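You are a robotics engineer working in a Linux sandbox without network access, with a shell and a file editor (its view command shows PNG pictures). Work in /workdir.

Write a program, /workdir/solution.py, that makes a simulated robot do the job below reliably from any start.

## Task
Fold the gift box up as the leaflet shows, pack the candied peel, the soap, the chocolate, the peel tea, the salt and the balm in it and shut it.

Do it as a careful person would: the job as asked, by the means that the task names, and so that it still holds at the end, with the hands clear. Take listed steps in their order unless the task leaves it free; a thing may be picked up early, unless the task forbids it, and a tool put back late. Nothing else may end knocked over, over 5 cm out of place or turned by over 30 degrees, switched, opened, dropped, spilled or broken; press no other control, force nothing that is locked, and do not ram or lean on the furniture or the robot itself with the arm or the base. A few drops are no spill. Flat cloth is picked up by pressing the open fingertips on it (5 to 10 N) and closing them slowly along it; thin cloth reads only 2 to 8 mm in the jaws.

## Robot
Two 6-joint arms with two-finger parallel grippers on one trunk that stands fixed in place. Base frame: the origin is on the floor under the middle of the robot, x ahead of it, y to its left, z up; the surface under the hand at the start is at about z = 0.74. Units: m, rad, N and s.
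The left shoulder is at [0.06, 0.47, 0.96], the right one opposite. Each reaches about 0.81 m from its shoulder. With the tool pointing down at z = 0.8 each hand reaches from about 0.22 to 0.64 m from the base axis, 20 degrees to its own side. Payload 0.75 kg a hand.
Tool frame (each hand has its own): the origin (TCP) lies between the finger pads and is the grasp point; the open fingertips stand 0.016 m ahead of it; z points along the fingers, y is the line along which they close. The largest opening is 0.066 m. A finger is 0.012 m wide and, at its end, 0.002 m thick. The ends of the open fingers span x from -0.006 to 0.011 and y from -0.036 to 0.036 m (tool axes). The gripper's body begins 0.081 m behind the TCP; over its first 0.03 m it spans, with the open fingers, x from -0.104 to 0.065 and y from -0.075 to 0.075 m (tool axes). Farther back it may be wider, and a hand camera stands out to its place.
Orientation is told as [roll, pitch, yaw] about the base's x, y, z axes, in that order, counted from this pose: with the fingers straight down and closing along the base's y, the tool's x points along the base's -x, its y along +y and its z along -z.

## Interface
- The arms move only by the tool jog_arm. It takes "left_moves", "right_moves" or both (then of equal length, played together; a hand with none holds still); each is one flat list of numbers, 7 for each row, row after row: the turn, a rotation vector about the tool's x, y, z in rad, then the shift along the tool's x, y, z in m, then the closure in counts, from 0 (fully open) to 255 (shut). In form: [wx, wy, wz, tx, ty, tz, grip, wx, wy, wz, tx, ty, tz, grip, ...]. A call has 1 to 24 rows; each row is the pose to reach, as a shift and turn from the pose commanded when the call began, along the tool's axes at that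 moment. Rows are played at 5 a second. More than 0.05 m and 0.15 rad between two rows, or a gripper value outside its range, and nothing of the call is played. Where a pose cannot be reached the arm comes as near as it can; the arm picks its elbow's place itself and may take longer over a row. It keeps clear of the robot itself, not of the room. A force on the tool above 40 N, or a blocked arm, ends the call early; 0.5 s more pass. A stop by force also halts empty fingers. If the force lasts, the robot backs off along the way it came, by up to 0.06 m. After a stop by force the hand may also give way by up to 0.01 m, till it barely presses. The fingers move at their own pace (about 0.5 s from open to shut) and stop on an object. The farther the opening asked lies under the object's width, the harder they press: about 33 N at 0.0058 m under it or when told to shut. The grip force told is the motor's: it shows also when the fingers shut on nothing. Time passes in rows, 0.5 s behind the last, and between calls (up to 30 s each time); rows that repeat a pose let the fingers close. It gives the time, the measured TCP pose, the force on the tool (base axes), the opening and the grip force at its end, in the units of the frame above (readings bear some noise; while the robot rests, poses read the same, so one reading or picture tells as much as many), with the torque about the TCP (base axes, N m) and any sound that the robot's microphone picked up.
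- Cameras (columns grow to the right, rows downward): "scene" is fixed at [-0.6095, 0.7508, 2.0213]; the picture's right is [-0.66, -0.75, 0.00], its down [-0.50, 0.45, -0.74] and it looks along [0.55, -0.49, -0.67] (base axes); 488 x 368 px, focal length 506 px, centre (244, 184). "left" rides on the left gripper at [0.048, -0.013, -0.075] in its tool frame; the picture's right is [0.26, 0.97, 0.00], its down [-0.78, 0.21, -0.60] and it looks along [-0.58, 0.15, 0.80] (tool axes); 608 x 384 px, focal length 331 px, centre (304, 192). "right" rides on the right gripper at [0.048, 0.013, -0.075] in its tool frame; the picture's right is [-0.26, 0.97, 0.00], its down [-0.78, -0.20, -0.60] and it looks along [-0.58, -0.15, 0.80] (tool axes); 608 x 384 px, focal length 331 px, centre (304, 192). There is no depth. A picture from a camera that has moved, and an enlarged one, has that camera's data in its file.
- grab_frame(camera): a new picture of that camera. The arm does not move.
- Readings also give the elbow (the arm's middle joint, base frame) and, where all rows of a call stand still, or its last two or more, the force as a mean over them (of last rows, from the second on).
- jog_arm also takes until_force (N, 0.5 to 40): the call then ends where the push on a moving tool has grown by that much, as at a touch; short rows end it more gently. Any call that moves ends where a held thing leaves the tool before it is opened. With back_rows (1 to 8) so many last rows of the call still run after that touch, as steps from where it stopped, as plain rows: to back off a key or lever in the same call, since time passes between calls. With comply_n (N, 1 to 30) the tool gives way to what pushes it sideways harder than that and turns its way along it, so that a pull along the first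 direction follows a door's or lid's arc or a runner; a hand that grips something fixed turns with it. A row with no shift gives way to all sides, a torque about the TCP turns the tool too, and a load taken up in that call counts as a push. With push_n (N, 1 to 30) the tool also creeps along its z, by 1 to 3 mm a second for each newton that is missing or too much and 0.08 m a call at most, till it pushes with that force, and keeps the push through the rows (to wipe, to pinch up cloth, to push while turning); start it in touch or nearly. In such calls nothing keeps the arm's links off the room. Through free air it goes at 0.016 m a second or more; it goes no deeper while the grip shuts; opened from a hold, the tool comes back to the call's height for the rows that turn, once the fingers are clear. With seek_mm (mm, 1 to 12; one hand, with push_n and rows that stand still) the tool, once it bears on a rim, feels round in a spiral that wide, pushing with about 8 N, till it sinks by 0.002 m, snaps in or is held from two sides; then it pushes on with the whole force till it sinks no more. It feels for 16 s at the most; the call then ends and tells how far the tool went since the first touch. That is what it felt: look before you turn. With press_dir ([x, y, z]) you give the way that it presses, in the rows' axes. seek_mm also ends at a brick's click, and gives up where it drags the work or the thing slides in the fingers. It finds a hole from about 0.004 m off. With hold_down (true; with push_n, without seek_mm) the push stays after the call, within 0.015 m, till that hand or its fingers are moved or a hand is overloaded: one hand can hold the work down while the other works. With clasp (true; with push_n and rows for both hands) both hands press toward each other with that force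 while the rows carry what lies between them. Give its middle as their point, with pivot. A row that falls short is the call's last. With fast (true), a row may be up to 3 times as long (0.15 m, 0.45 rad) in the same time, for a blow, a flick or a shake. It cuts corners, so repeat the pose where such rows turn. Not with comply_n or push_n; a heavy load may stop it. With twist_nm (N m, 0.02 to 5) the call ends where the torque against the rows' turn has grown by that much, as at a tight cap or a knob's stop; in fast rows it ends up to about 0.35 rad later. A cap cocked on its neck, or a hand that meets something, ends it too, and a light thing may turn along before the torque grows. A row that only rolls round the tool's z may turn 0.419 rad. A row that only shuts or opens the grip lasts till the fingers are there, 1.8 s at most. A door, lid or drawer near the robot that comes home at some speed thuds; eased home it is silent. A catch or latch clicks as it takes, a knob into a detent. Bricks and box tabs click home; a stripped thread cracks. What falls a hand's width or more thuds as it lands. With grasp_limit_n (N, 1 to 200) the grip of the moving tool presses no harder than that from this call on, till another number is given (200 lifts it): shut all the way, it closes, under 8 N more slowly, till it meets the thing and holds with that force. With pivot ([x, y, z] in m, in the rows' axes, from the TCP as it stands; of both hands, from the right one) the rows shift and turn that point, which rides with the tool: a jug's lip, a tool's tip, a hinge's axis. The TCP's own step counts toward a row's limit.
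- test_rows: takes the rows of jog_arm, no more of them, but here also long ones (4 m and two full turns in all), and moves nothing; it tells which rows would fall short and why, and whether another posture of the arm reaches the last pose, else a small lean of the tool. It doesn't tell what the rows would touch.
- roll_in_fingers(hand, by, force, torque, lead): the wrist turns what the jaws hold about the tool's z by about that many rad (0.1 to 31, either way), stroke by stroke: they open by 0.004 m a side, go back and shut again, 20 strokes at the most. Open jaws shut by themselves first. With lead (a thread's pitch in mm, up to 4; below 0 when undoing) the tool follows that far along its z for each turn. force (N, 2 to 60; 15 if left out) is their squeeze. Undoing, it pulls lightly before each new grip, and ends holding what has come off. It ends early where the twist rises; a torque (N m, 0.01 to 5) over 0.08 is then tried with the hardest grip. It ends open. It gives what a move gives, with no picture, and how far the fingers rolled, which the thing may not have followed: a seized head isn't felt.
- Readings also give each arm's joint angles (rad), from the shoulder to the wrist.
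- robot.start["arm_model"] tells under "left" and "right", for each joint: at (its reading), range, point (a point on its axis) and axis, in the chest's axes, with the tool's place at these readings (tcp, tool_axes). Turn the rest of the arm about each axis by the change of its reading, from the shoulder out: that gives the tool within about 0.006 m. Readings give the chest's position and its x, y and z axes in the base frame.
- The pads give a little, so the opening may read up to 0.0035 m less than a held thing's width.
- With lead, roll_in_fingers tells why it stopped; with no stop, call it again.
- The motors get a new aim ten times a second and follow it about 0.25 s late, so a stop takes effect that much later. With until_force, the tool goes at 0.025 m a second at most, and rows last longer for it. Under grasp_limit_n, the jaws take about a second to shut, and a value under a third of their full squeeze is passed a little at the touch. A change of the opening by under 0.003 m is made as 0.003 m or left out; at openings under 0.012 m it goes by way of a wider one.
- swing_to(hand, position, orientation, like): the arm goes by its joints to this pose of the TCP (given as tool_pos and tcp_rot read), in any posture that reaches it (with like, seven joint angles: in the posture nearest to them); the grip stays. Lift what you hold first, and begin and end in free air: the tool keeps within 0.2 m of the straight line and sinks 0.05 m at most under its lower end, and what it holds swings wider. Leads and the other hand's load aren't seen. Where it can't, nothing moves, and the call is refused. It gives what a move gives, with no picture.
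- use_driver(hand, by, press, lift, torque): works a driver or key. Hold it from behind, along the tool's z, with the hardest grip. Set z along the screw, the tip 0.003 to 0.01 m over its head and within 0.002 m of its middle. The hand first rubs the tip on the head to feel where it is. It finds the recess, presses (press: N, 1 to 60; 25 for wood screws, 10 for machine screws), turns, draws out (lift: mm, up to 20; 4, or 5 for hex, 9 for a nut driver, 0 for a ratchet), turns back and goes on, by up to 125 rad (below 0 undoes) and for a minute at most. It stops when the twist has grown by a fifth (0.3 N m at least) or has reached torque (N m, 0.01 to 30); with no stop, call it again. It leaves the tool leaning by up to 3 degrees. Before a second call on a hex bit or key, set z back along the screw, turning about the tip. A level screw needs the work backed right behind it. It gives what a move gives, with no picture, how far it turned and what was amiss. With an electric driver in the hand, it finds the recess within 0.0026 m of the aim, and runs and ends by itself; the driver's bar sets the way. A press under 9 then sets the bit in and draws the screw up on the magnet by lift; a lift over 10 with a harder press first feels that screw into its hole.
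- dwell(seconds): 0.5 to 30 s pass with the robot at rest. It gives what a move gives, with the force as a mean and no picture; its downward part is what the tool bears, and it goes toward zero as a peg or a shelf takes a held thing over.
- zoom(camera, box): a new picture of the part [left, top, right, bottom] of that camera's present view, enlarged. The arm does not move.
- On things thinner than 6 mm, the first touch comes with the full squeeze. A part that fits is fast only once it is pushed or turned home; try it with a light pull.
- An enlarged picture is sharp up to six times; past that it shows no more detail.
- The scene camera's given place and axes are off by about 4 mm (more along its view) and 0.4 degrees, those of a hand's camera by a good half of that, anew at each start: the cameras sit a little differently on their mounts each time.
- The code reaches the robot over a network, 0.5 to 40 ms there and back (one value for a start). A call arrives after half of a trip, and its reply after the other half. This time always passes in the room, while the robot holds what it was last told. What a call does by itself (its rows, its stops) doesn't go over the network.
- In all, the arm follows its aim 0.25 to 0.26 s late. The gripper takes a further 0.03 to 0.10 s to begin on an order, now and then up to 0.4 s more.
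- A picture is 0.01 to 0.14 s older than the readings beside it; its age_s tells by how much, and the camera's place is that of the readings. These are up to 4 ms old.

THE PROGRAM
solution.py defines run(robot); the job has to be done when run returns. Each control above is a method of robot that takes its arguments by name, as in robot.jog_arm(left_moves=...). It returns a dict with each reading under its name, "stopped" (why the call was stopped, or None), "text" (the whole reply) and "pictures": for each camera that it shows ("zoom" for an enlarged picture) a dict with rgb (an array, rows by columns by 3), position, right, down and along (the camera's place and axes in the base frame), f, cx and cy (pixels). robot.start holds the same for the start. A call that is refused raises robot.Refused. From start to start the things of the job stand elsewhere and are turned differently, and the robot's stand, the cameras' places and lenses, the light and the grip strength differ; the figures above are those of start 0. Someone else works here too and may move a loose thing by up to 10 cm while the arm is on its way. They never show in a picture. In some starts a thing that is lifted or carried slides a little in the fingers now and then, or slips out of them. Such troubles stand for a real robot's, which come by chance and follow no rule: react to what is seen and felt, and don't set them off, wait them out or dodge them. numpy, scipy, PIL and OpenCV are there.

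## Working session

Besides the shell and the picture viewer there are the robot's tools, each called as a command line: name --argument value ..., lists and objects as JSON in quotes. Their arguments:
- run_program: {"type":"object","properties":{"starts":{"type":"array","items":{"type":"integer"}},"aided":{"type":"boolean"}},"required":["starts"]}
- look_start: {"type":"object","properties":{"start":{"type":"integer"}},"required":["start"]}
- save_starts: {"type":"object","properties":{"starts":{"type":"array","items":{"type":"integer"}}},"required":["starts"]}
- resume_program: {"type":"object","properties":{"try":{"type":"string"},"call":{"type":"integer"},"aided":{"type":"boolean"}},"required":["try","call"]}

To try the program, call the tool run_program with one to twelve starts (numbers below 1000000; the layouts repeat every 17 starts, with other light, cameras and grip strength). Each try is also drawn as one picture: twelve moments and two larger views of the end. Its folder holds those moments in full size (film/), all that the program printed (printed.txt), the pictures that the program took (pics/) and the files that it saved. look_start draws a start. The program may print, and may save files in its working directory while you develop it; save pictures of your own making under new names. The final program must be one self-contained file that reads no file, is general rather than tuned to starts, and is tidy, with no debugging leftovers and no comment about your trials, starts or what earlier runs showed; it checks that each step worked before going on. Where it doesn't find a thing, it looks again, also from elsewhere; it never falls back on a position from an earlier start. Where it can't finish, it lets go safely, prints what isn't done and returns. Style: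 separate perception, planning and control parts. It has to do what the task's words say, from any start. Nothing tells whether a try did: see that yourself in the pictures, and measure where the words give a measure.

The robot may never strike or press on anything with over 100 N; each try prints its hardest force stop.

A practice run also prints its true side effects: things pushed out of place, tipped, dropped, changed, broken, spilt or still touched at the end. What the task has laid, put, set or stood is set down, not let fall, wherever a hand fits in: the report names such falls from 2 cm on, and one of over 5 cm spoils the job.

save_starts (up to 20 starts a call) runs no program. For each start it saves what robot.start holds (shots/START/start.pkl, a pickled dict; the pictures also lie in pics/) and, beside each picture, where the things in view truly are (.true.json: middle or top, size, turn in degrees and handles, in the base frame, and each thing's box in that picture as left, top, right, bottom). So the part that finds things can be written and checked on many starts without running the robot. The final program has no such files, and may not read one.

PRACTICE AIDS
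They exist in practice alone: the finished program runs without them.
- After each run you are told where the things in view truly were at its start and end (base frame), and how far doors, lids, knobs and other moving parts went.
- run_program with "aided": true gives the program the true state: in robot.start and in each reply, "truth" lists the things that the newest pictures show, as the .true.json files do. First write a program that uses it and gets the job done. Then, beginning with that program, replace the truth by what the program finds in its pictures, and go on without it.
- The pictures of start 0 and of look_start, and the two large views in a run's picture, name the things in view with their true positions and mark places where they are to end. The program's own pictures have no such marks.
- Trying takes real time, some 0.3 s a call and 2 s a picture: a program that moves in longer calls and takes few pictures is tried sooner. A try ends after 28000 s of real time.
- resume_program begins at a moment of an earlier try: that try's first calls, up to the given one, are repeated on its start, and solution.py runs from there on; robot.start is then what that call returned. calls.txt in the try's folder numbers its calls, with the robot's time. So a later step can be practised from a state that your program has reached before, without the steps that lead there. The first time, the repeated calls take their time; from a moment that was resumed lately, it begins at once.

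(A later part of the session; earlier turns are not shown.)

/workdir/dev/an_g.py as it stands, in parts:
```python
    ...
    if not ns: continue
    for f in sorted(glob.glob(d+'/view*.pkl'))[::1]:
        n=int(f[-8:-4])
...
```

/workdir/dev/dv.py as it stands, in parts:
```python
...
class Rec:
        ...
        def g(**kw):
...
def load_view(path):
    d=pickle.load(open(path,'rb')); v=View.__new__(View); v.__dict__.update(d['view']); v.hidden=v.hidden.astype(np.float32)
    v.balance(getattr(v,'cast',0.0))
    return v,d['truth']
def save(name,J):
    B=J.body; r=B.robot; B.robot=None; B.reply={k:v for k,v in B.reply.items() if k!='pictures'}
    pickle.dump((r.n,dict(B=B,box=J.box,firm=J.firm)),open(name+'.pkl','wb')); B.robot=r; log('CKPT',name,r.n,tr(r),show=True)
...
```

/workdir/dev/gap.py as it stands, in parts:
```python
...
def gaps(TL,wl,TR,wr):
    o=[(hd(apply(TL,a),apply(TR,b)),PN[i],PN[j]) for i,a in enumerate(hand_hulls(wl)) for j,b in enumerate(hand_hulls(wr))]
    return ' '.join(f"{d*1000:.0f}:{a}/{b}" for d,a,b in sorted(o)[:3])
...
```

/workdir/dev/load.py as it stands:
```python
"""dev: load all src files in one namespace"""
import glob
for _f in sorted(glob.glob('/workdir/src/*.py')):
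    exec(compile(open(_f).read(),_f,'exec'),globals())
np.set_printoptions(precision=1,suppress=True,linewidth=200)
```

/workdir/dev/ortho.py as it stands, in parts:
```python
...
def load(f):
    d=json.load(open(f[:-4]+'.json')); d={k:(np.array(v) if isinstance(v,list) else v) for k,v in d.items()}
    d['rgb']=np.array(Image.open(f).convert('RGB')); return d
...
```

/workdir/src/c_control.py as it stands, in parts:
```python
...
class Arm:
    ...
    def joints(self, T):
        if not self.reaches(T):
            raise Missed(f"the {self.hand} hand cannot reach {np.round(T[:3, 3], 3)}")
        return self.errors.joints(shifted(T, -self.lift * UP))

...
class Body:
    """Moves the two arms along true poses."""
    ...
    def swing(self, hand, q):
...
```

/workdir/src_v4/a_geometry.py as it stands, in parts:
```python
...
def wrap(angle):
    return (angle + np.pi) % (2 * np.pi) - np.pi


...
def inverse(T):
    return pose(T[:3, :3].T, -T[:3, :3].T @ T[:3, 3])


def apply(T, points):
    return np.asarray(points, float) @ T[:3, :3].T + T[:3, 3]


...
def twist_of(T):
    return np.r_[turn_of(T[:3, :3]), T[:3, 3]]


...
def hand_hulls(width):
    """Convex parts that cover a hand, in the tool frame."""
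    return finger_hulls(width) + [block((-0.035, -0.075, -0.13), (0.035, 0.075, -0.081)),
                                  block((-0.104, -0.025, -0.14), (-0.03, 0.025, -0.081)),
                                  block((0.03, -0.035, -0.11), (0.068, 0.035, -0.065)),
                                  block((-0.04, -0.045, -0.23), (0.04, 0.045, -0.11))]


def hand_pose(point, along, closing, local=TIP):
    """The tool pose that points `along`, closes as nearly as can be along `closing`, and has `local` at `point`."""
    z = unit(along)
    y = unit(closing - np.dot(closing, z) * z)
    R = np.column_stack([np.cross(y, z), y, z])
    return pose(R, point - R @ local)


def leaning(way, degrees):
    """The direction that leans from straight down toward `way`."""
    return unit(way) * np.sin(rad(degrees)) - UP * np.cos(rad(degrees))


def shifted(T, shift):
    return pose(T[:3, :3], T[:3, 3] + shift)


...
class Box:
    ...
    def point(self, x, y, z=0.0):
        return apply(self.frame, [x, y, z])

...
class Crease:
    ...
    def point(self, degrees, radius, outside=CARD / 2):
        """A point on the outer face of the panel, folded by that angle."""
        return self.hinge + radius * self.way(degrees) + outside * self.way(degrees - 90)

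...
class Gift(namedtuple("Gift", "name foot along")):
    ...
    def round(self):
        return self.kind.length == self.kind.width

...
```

```bash
cd /workdir/dev && cat > an_g2.py <<'E'
from dv import *
np.set_printoptions(precision=2)
rows,neg=pickle.load(open('/tmp/g.pkl','rb'))
print(len({r[0].split('/')[0].split('_')[1] for r in rows}),'starts')
def hsv(f): return cv2.cvtColor(np.float32([f]),cv2.COLOR_RGB2HSV)[0]
im=np.full((500,1100,3),255,np.uint8); col=dict(zip(GIFTS,[(255,140,0),(200,200,0),(90,40,20),(0,160,0),(0,0,255),(255,0,120)]))
def dot(h,c):
    x=int(((h[0]+40)%360)*4.5)
    if x<500: cv2.circle(im,(x,int(500-h[2]*450)),2,c,-1); cv2.circle(im,(550+int(h[1]*500),int(500-h[2]*450)),2,c,-1)
for k,kind in GIFTS.items():
    X=[];miss=[]
    for f,n,d,cs in rows:
        if n!=k: continue
        cs=[c for c in cs if 14<c[4]<26 and abs(c[3]/1000-kind.length)<0.006]
        if not cs: miss.append(f); continue
        c=min(cs,key=lambda c:abs(c[4]-19.5)+abs(c[3]-kind.length*1000)); h=hsv(c[1]); hm=hsv([c[1].mean(0)])[0]; dot(hm,col[k])
        X.append([np.degrees(wrap(rad(hm[0]-kind.hue)))+kind.hue,hm[1],hm[2],c[3],c[4],abs(c[1][0]-c[1][1]).max(),c[1].mean(0)[2]])
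    X=np.array(X); print(k,len(X),'miss',len(miss),miss[:4])
    for j,nm in enumerate(['hue','sat','val','len','wid','dflank']): print('    ',nm,np.percentile(X[:,j],[0,1,10,50,90,99,100]))
N=[(f,c) for f,c in neg if 14<c[4]<26 and 40<c[3]<56 and abs(c[1][0]-c[1][1]).max()<0.15]
print(len(N))
for f,c in N:
    hm=hsv([c[1].mean(0)])[0]; dot(hm,(0,0,0))
print([(f,np.round(c[0][:2],2).tolist(),np.round(hsv([c[1].mean(0)])[0].astype(float),2).tolist()) for f,c in N[::max(len(N)//14,1)]])
Image.fromarray(im).save('/workdir/m.png')
E
python3 an_g2.py
```

```text
24 starts
candied peel 285 miss 0 []
     hue [27.08 27.27 28.47 31.17 34.36 38.9  44.87]
     sat [0.48 0.54 0.72 0.78 0.9  0.94 0.95]
     val [0.97 0.98 1.   1.03 1.07 1.13 1.14]
     len [50.23 50.51 50.95 51.45 52.02 52.18 53.  ]
     wid [18.95 19.   19.76 20.18 20.97 21.26 21.42]
     dflank [0.   0.01 0.03 0.06 0.15 0.38 0.39]
soap 372 miss 1 ['095_start211/view1175']
     hue [47.63 47.86 48.32 53.81 59.82 60.07 60.12]
     sat [0.21 0.31 0.41 0.56 0.68 0.72 0.73]
     val [0.87 0.91 0.99 1.01 1.05 1.08 1.08]
     len [50.4  50.55 51.1  51.7  52.12 52.37 52.54]
     wid [18.63 18.86 19.03 19.85 20.31 21.07 21.48]
     dflank [0.   0.   0.01 0.04 0.16 0.43 0.46]
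chocolate 373 miss 2 ['088_start105/view0305', '089_start107/view0063']
     hue [ 0.32  0.64 15.14 18.7  21.81 22.91 23.45]
     sat [0.15 0.15 0.37 0.46 0.56 0.61 0.64]
     val [0.42 0.43 0.46 0.56 0.65 0.7  0.71]
     len [48.92 49.23 50.58 51.31 52.01 52.31 52.49]
     wid [18.96 19.09 19.52 20.17 20.91 21.25 21.3 ]
     dflank [0.   0.   0.01 0.01 0.04 0.05 0.17]
peel tea 287 miss 0 []
     hue [127.17 134.19 137.99 149.48 152.21 153.47 158.73]
     sat [0.17 0.31 0.36 0.41 0.44 0.46 0.48]
     val [0.52 0.53 0.55 0.59 0.65 0.71 0.71]
     len [42.   42.17 42.46 43.38 44.77 45.65 45.92]
     wid [19.43 19.55 19.98 21.01 22.3  23.26 23.39]
     dflank [0.   0.   0.01 0.03 0.05 0.15 0.16]
salt 268 miss 0 []
     hue [212.42 212.65 214.75 216.06 217.32 217.76 218.01]
     sat [0.44 0.48 0.54 0.63 0.68 0.71 0.72]
     val [0.69 0.7  0.73 0.75 0.82 0.89 0.93]
     len [42.2  42.35 42.75 43.88 44.74 45.28 45.69]
     wid [19.59 19.66 20.29 21.3  22.25 22.75 23.09]
     dflank [0.   0.   0.01 0.03 0.07 0.14 0.17]
balm 142 miss 0 []
     hue [-3.26 -1.15  0.55  2.58  4.53  6.75  7.12]
     sat [0.31 0.45 0.57 0.64 0.71 0.73 0.75]
     val [0.74 0.74 0.76 0.83 0.94 0.98 0.99]
     len [40.04 40.56 41.12 41.97 43.02 43.38 43.41]
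     wid [19.05 19.33 19.8  20.48 21.53 21.95 22.11]
     dflank [0.01 0.01 0.01 0.03 0.06 0.11 0.15]
213
[('075_start15/view0991', [0.77, 0.03], [202.96, 0.02, 0.93]), ('087_start8/view0954', [0.4, 0.07], [68.0, 0.02, 1.26]), ('087_start8/view1116', [0.65, -0.24], [1.7, 0.49, 0.86]), ('088_start100/view0287', [0.27, -0.13], [154.54, 0.01, 0.96]), ('088_start101/view0252', [0.48, -0.05], [60.99, 0.02, 1.05]), ('088_start102/view0135', [0.4, -0.51], [239.26, 0.01, 0.96]), ('088_start103/view0303', [0.33, -0.17], [311.29, 0.0, 0.89]), ('088_start105/view0115', [0.74, -0.08], [220.25, 0.01, 1.16]), ('088_start105/view0310', [0.46, -0.03], [55.25, 0.01, 1.0]), ('088_start110/view0064', [0.3, 0.01], [151.33, 0.01, 0.98]), ('088_start110/view0215', [0.56, -0.43], [306.69, 0.01, 0.94]), ('089_start109/view0115', [0.53, -0.41], [358.65, 0.45, 0.86]), ('095_start206/view1062', [0.4, 0.07], [167.7, 0.04, 1.19]), ('095_start207/view1009', [0.75, -0.03], [333.83, 0.01, 1.26]), ('095_start211/view1335', [0.41, 0.08], [193.01, 0.03, 1.45])]
```

View /workdir/m.png

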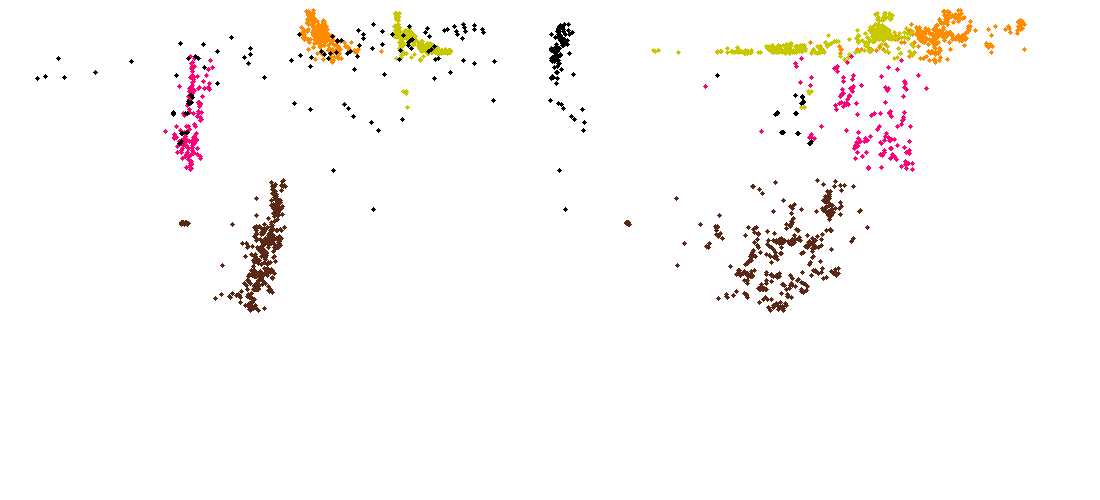

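```bash
cd /workdir/dev && cat > an_t.py <<'E'
from dv import *
import glob
tiles=[]
for d in sorted(glob.glob('/workdir/runs/09[35]_*')+glob.glob('/workdir/runs/087_*')+glob.glob('/workdir/runs/075_*'))[:18]:
    H=np.zeros((120,128))
    for f in sorted(glob.glob(d+'/view*.pkl'))[::2]:
        v,t=load_view(f)
        if v.hand!='left': continue
        m=v.hidden==0
        H+=np.histogram2d(v.tint[m],v.rgb[...,0][m],bins=(120,128),range=((-0.3,0.9),(0,256)))[0]
    im=cv2.applyColorMap((np.log1p(H)/np.log1p(H.max())*255).astype(np.uint8)[::-1],cv2.COLORMAP_INFERNO)[...,::-1].copy(); im=cv2.resize(im,(192,180))
    for t_ in (0,0.228): im[int(180-(t_+0.3)*150),::3]=(0,255,0)
    cv2.putText(im,d[-8:],(2,12),0,0.4,(255,255,255)); tiles.append(im)
while len(tiles)%6: tiles.append(0*tiles[0])
Image.fromarray(np.vstack([np.hstack(tiles[i:i+6]) for i in range(0,len(tiles),6)])).save('/workdir/m.png')
E
python3 an_t.py
```

```text
(no output)
```

View /workdir/m.png

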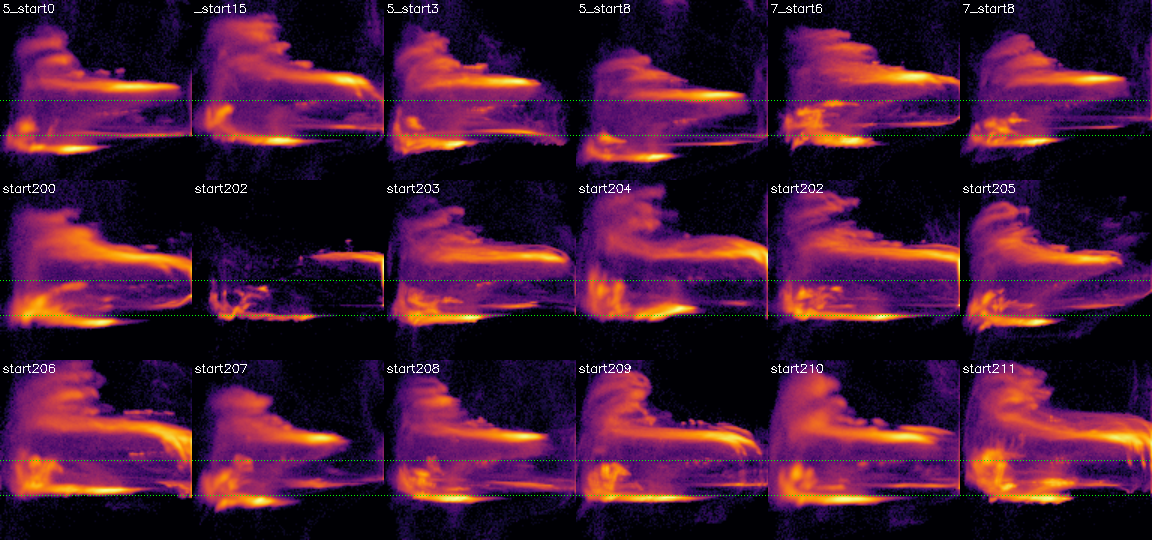

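```bash
cd /workdir && cat > solution.py <<'E'
import sys; sys.path.insert(0,'/workdir/dev')
from dv import *
def run(robot):
    B=Body(robot)
    box=Box((0.36,0.028,0))
    B.swing('right',B.arms['right'].joints(PARKED['right']))
    T0=hand_pose(vec(0.33,0.05,0.88),leaning(vec(0,-1,0),30),vec(1,0,0))
    B.swing('left',B.arms['left'].joints(T0))
    def test(**P):
        r=robot.test_rows(**{h+'_moves':[float(v) for T in Ts for v in (*twist_of(inverse(B.arms[h].ordered)@T),255)] for h,Ts in P.items()})
        return r
    r=test(left=[shifted(T0,0.01*UP)]); print({k:v for k,v in r.items() if k!='pictures'})
    r=test(left=[shifted(T0,vec(-0.15,0,0))]); print({k:v for k,v in r.items() if k!='pictures' and k!='text'})
    def short(r):
        m=re.search(r'meet the (\w+).*?short by ([\d.]+)',r['text']); return (m[1][0]+str(int(float(m[2])*1000))) if m else ('?' if 'short by' in r['text'] else 'ok')
    for z in (0.8,0.85):
        o=[]
        for y in (-0.12,-0.08,-0.05,-0.02,0.02,0.08,0.15):
            A=hand_pose(vec(0.30,y,z),leaning(vec(0,-1,0),30),vec(1,0,0)); o.append(short(test(left=[A,shifted(A,vec(-0.1,0,0))])))
        print('tip x limit -0.2, z',z,o)
    TR=hand_pose(box.point(0.06,-0.0765,0.036),leaning(box.way(0,1),-1),box.way(0,1))
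    for wx,lean,cl in ((0,30,0),(0.3,31,0),(0.55,31,0),(0,30,0.5),(0,30,-0.5),(0,30,-1),(0,40,0),(0,40,-0.4),(0,40,0.4),(0.2,45,0),(0,45,0),(0,36,-0.25)):
        A=hand_pose(box.point(-0.078,RIDGE_Y,RIDGE_Z+0.005),leaning(box.way(wx,-1),lean),box.way(1,cl))
        b=short(test(left=[shifted(A,vec(0.03,0,0)),shifted(A,vec(-0.1,0,0))]))
        o=short(test(left=[shifted(A,vec(0.0,0.12,0)),A,A],right=[shifted(TR,vec(0.05,-0.05,0)),shifted(TR,vec(0.03,0,0)),shifted(TR,vec(-0.1,0,0))]))
        print(wx,lean,cl,'100-margin',b,o)
E
```

```text
(no output)
```

run_program --starts '[205]' --aided true

```text
start 205: the program ran to its end; ended at 4 s after 42 calls; force stops 0; side effects: none; picture: runs/096_start205/film.png
truly, at the start (base frame, m): gift box middle [0.421, 0.021, 0.741], turned 11.0 degrees; candied peel middle [0.346, -0.233, 0.749], turned -97.0 degrees; gift box inside top [0.421, 0.022, 0.743], turned 11.0 degrees; soap middle [0.449, -0.249, 0.749], turned -114.0 degrees; chocolate middle [0.554, -0.25, 0.748], turned -62.0 degrees; peel tea middle [0.351, -0.367, 0.749], turned -64.0 degrees; salt middle [0.451, -0.364, 0.749], turned -63.0 degrees; balm middle [0.546, -0.335, 0.748], turned -86.0 degrees; gift box left side middle [0.299, -0.003, 0.741], turned to 0.0 degrees (shut 90.0, open 0.0); gift box left back ear middle [0.279, 0.103, 0.741], turned to 0.0 degrees (shut 90.0, open 0.0); gift box left front ear middle [0.32, -0.109, 0.741], turned to -0.0 degrees (shut 90.0, open 0.0); gift box back wall middle [0.4, 0.128, 0.741], turned to -0.0 degrees (shut 90.0, open 0.0); gift box front wall middle [0.442, -0.087, 0.741], turned to -0.0 degrees (shut 90.0, open 0.0); gift box wall top middle [0.448, -0.117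, 0.741], turned to -0.0 degrees (shut 90.0, open 0.0); gift box left lid wing middle [0.269, 0.212, 0.741], turned to 0.0 degrees (shut 90.0, open 0.0); gift box inner wall middle [0.453, -0.147, 0.741], turned to -0.0 degrees (shut 90.0, open 0.0)
truly, at the end (base frame, m): gift box middle [0.421, 0.021, 0.741], turned 11.0 degrees; candied peel middle [0.346, -0.233, 0.749], turned -97.0 degrees; gift box inside top [0.421, 0.022, 0.743], turned 11.0 degrees; soap middle [0.449, -0.249, 0.749], turned -114.0 degrees; chocolate middle [0.554, -0.25, 0.748], turned -62.0 degrees; peel tea middle [0.351, -0.367, 0.749], turned -64.0 degrees; salt middle [0.451, -0.364, 0.749], turned -63.0 degrees; balm middle [0.546, -0.335, 0.748], turned -86.0 degrees; gift box left side middle [0.299, -0.003, 0.741], turned to 0.0 degrees (shut 90.0, open 0.0); gift box left back ear middle [0.279, 0.103, 0.741], turned to 0.0 degrees (shut 90.0, open 0.0); gift box back wall middle [0.4, 0.128, 0.741], turned to -0.0 degrees (shut 90.0, open 0.0); gift box left front ear middle [0.32, -0.109, 0.741], turned to -0.0 degrees (shut 90.0, open 0.0); gift box left lid wing middle [0.269, 0.212, 0.741], turned to 0.0 degrees (shut 90.0, open 0.0); gift box lid middle [0.381, 0.23, 0.741], turned to 0.0 degrees (shut 90.0, open 0.0); gift box front wall middle [0.442, -0.087, 0.741], turned to -0.0 degrees (shut 90.0, open 0.0); gift box wall top middle [0.448, -0.117, 0.741], turned to -0.0 degrees (shut 90.0, open 0.0)
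truly, parts that move: gift box left side turns from 90 (shut) to 0 (open) degrees: 0 at the start, 0 to 0 on the way, 0 at the end; gift box left back ear turns from 90 (shut) to 0 (open) degrees: 0 at the start, 0 to 0 on the way, 0 at the end; gift box left front ear turns from 90 (shut) to 0 (open) degrees: -0 at the start, -0 to -0 on the way, -0 at the end; gift box back wall turns from 90 (shut) to 0 (open) degrees: -0 at the start, -0 to -0 on the way, -0 at the end; gift box front wall turns from 90 (shut) to 0 (open) degrees: -0 at the start, -0 to -0 on the way, -0 at the end; gift box wall top turns from 90 (shut) to 0 (open) degrees: -0 at the start, -0 to -0 on the way, -0 at the end; gift box left lid wing turns from 90 (shut) to 0 (open) degrees: 0 at the start, 0 to 0 on the way, 0 at the end; gift box inner wall turns from 90 (shut) to 0 (open) degrees: -0 at the start, -0 to -0 on the way, -0 at the end
tilt': 0, 'foot_top_z': [0.74, 0.757]}, {'name': 'peel tea', 'centre': [0.351, -0.367, 0.749], 'size': [0.046, 0.046, 0.018], 'yaw': -64.0, 'tilt': 0, 'foot_top_z': [0.74, 0.758]}, {'name': 'salt', 'centre': [0.451, -0.364, 0.749], 'size': [0.046, 0.046, 0.018], 'yaw': -63.0, 'tilt': 0, 'foot_top_z': [0.74, 0.758]}, {'name': 'balm', 'centre': [0.546, -0.335, 0.748], 'size': [0.044, 0.044, 0.017], 'yaw': -86.0, 'tilt': 0, 'foot_top_z': [0.74, 0.757]}, {'name': 'gift box left side', 'centre': [0.299, -0.003, 0.741], 'moves': 'turns', 'axis': [-0.19, 0.98, 0.0], 'pivot': [0.326, 0.002, 0.741], 'now': 0.0, 'shut_open': [90.0, 0.0]}, {'name': 'gift box left back ear', 'centre': [0.279, 0.103, 0.741], 'handles': [[0.285, 0.127, 0.741]], 'moves': 'turns', 'axis': [0.98, 0.19, 0.0], 'pivot': [0.284, 0.074, 0.741], 'now': 0.0, 'shut_open': [90.0, 0.0]}, {'name':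 'gift box back wall', 'centre': [0.4, 0.128, 0.741], 'moves': 'turns', 'axis': [0.98, 0.19, 0.0], 'pivot': [0.406, 0.101, 0.741], 'now': -0.0, 'shut_open': [90.0, 0.0]}, {'name': 'gift box left front ear', 'centre': [0.32, -0.109, 0.741], 'handles': [[0.335, -0.129, 0.741]], 'moves': 'turns', 'axis': [-0.98, -0.19, 0.0], 'pivot': [0.314, -0.08, 0.741], 'now': -0.0, 'shut_open': [90.0, 0.0]}, {'name': 'gift box left lid wing', 'centre': [0.269, 0.212, 0.741], 'handles': [[0.249, 0.221, 0.741]], 'moves': 'turns', 'axis': [-0.19, 0.98, 0.0], 'pivot': [0.29, 0.213, 0.741], 'now': 0.0, 'shut_open': [90.0, 0.0]}, {'name': 'gift box lid', 'centre': [0.381, 0.23, 0.741], 'moves': 'turns', 'axis': [0.98, 0.19, 0.0], 'pivot': [0.395, 0.155, 0.741], 'now': 0.0, 'shut_open': [90.0, 0.0]}, {'name': 'gift box front wall', 'centre': [0.442, -0.087, 0.741], 'moves': 'turns', 'axis': [-0.98, -0.19, 0.0], 'pivot': [0.437, -0.059, 0.741], 'now': -0.0, 'shut_open': [90.0, 0.0]}, {'name': 'gift box wall top', 'centre': [0.448, -0.117, 0.741], 'moves': 'turns', 'axis': [-0.98, -0.19, 0.0], 'pivot': [0.447, -0.113, 0.741], 'now': -0.0, 'shut_open': [90.0, 0.0]}]}
tip x limit -0.2, z 0.8 ['r34', 'r35', 'r35', 'r35', 'r34', 'r35', 'r34']
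tip x limit -0.2, z 0.85 ['ok', 'ok', 'ok', 'ok', 'ok', 'ok', 'ok']
0 30 0 100-margin r49 o12
0.3 31 0 100-margin r60 o16
0.55 31 0 100-margin r68 o16
0 30 0.5 100-margin r43 o47
0 30 -0.5 100-margin r50 o41
0 30 -1 100-margin r52 o37
0 40 0 100-margin r53 o15
0 40 -0.4 100-margin r50 o19
0 40 0.4 100-margin r47 o45
0.2 45 0 100-margin r65 ok
0 45 0 100-margin r56 o13
0 36 -0.25 100-margin r50 o24
```

```bash
cd /workdir && cat > solution.py <<'E'
import sys; sys.path.insert(0,'/workdir/dev')
from dv import *
from gap import gaps
def run(robot):
    B=Body(robot); np.set_printoptions(precision=3)
    box=Box((0.36,0.028,0))
    TR=hand_pose(box.point(0.06,-0.0765,0.036),leaning(box.way(0,1),-1),box.way(0,1))
    T0=hand_pose(vec(0.28,0.1,0.88),leaning(vec(0,-1,0),30),vec(1,0,0))
    B.swing('left',B.arms['left'].joints(T0)); B.swing('right',B.arms['right'].joints(TR))
    def test(*Ts):
        r=robot.test_rows(left_moves=[float(v) for T in Ts for v in (*twist_of(inverse(B.arms['left'].ordered)@T),255)])
        m=re.findall(r'row (\d+): the arm would meet the (\w+).*?short by ([\d.]+)',r['text']); return m,r
    m,r=test(shifted(T0,0.01*UP)); print({k:v for k,v in r.items() if k not in('pictures','truth','text')})
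    m,r=test(shifted(T0,vec(-0.12,0,-0.08))); print({k:v for k,v in r.items() if k not in('pictures','truth','text')})
    for x in (0.17,0.2,0.215,0.23,0.24):
        A=hand_pose(vec(x,0,0.88),leaning(vec(0,-1,0),30),vec(1,0,0)); m,_=test(A,shifted(A,-0.16*UP))
        if m:
            P=apply(shifted(A,(float(m[-1][2])-0.16)*UP),hand_hulls(0)[2]); print(x,m,P[:,0].min().round(3),P[:,2].min().round(3))
    for wx,lean,cl in ((0,30,0),(0.2,31,0),(0.35,31,0),(0.55,31,0),(0,30,0.3),(0,30,-0.3),(0,40,0),(0.2,40,0),(0,45,0),(0.2,22,0)):
        A=hand_pose(box.point(-0.078,RIDGE_Y,RIDGE_Z),leaning(box.way(wx,-1),lean),box.way(1,cl)); o=[]
        for dz in (0.025,0.012,-0.02):
            C=shifted(A,dz*UP); m,_=test(shifted(C,vec(-0.02,0.1,0)),shifted(C,vec(-0.02,0,0)),shifted(C,vec(0.1,0,0)))
            s=float(m[-1][2]) if m else 0; o.append(f"{'!' if len(m)>1 else ''}{(0.1-s)*1000:.0f} ({gaps(shifted(C,vec(0.1-s,0,0)),0,B.arms['right'].ordered,0.01).split()[0]})")
        print(wx,lean,cl,o)
E
```

```text
(no output)
```

run_program --starts '[205]' --aided true

```text
start 205: the program ran to its end; ended at 5 s after 39 calls; force stops 0; side effects: none; picture: runs/097_start205/film.png
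truly, at the start (base frame, m): gift box middle [0.421, 0.021, 0.741], turned 11.0 degrees; candied peel middle [0.346, -0.233, 0.749], turned -97.0 degrees; gift box inside top [0.421, 0.022, 0.743], turned 11.0 degrees; soap middle [0.449, -0.249, 0.749], turned -114.0 degrees; chocolate middle [0.554, -0.25, 0.748], turned -62.0 degrees; peel tea middle [0.351, -0.367, 0.749], turned -64.0 degrees; salt middle [0.451, -0.364, 0.749], turned -63.0 degrees; balm middle [0.546, -0.335, 0.748], turned -86.0 degrees; gift box left side middle [0.299, -0.003, 0.741], turned to 0.0 degrees (shut 90.0, open 0.0); gift box left back ear middle [0.279, 0.103, 0.741], turned to 0.0 degrees (shut 90.0, open 0.0); gift box left front ear middle [0.32, -0.109, 0.741], turned to -0.0 degrees (shut 90.0, open 0.0); gift box back wall middle [0.4, 0.128, 0.741], turned to -0.0 degrees (shut 90.0, open 0.0); gift box front wall middle [0.442, -0.087, 0.741], turned to -0.0 degrees (shut 90.0, open 0.0); gift box wall top middle [0.448, -0.117, 0.741], turned to -0.0 degrees (shut 90.0, open 0.0); gift box left lid wing middle [0.269, 0.212, 0.741], turned to 0.0 degrees (shut 90.0, open 0.0); gift box inner wall middle [0.453, -0.147, 0.741], turned to -0.0 degrees (shut 90.0, open 0.0)
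truly, at the end (base frame, m): gift box middle [0.421, 0.021, 0.741], turned 11.0 degrees; candied peel middle [0.346, -0.233, 0.749], turned -97.0 degrees; gift box inside top [0.421, 0.022, 0.743], turned 11.0 degrees; chocolate middle [0.554, -0.25, 0.748], turned -62.0 degrees; peel tea middle [0.351, -0.367, 0.749], turned -64.0 degrees; balm middle [0.546, -0.335, 0.748], turned -86.0 degrees; gift box front wall middle [0.442, -0.087, 0.741], turned to -0.0 degrees (shut 90.0, open 0.0); gift box wall top middle [0.448, -0.117, 0.741], turned to -0.0 degrees (shut 90.0, open 0.0); gift box inner wall middle [0.453, -0.147, 0.741], turned to -0.0 degrees (shut 90.0, open 0.0); gift box left front ear middle [0.32, -0.109, 0.741], turned to -0.0 degrees (shut 90.0, open 0.0); gift box left side middle [0.299, -0.003, 0.741], turned to 0.0 degrees (shut 90.0, open 0.0); gift box right front ear middle [0.563, -0.061, 0.741], turned to -0.0 degrees (shut 90.0, open 0.0); gift box left back ear middle [0.279, 0.103, 0.741], turned to 0.0 degrees (shut 90.0, open 0.0); gift box right side middle [0.543, 0.044, 0.741], turned to 0.0 degrees (shut 90.0, open 0.0); gift box back wall middle [0.4, 0.128, 0.741], turned to -0.0 degrees (shut 90.0, open 0.0); gift box left lid wing middle [0.269, 0.212, 0.741], turned to 0.0 degrees (shut 90.0, open 0.0)
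truly, parts that move: gift box left side turns from 90 (shut) to 0 (open) degrees: 0 at the start, 0 to 0 on the way, 0 at the end; gift box left back ear turns from 90 (shut) to 0 (open) degrees: 0 at the start, 0 to 0 on the way, 0 at the end; gift box left front ear turns from 90 (shut) to 0 (open) degrees: -0 at the start, -0 to -0 on the way, -0 at the end; gift box back wall turns from 90 (shut) to 0 (open) degrees: -0 at the start, -0 to -0 on the way, -0 at the end; gift box front wall turns from 90 (shut) to 0 (open) degrees: -0 at the start, -0 to -0 on the way, -0 at the end; gift box wall top turns from 90 (shut) to 0 (open) degrees: -0 at the start, -0 to -0 on the way, -0 at the end; gift box left lid wing turns from 90 (shut) to 0 (open) degrees: 0 at the start, 0 to 0 on the way, 0 at the end; gift box inner wall turns from 90 (shut) to 0 (open) degrees: -0 at the start, -0 to -0 on the way, -0 at the end
{'stopped': None, 'every row is in reach': ''}
{'stopped': None, 'left hand would fall short': "row 1 (row 1: the arm would meet the robot's body; short by 0.065 m and 0.0 rad; no clear posture reaches the last pose from here)"}
0.17 [('2', 'robot', '0.121')] 0.095 0.91
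0.2 [('2', 'robot', '0.121')] 0.125 0.91
0.215 [('2', 'robot', '0.113')] 0.14 0.902
0.23 [('2', 'robot', '0.088')] 0.155 0.877
0.24 [('2', 'robot', '0.047')] 0.165 0.836
0 30 0 ['47 (-20:rail/wrist)', '96 (-50:rail/rail)', '96 (-42:rail/rail)']
0.2 31 0 ['58 (-20:rail/wrist)', '100 (-48:rail/rail)', '100 (-46:rail/rail)']
0.35 31 0 ['69 (-24:rail/wrist)', '92 (-41:rail/rail)', '100 (-48:rail/rail)']
0.55 31 0 ['81 (-27:rail/wrist)', '91 (-36:rail/wrist)', '12 (15:rail/cam)']
0 30 0.3 ['44 (-24:rail/wrist)', '72 (-46:rail/rail)', '75 (-38:rail/rail)']
0 30 -0.3 ['52 (-25:rail/wrist)', '56 (-28:rail/rail)', '100 (-49:rail/rail)']
0 40 0 ['54 (-21:rail/rail)', '86 (-50:rail/rail)', '91 (-32:rail/rail)']
0.2 40 0 ['69 (-23:rail/rail)', '100 (-47:rail/rail)', '100 (-36:rail/rail)']
0 45 0 ['85 (-38:rail/rail)', '86 (-41:rail/rail)', '92 (-27:motor/cam)']
0.2 22 0 ['54 (-19:rail/wrist)', '56 (-20:rail/wrist)', '100 (-49:rail/rail)']
```

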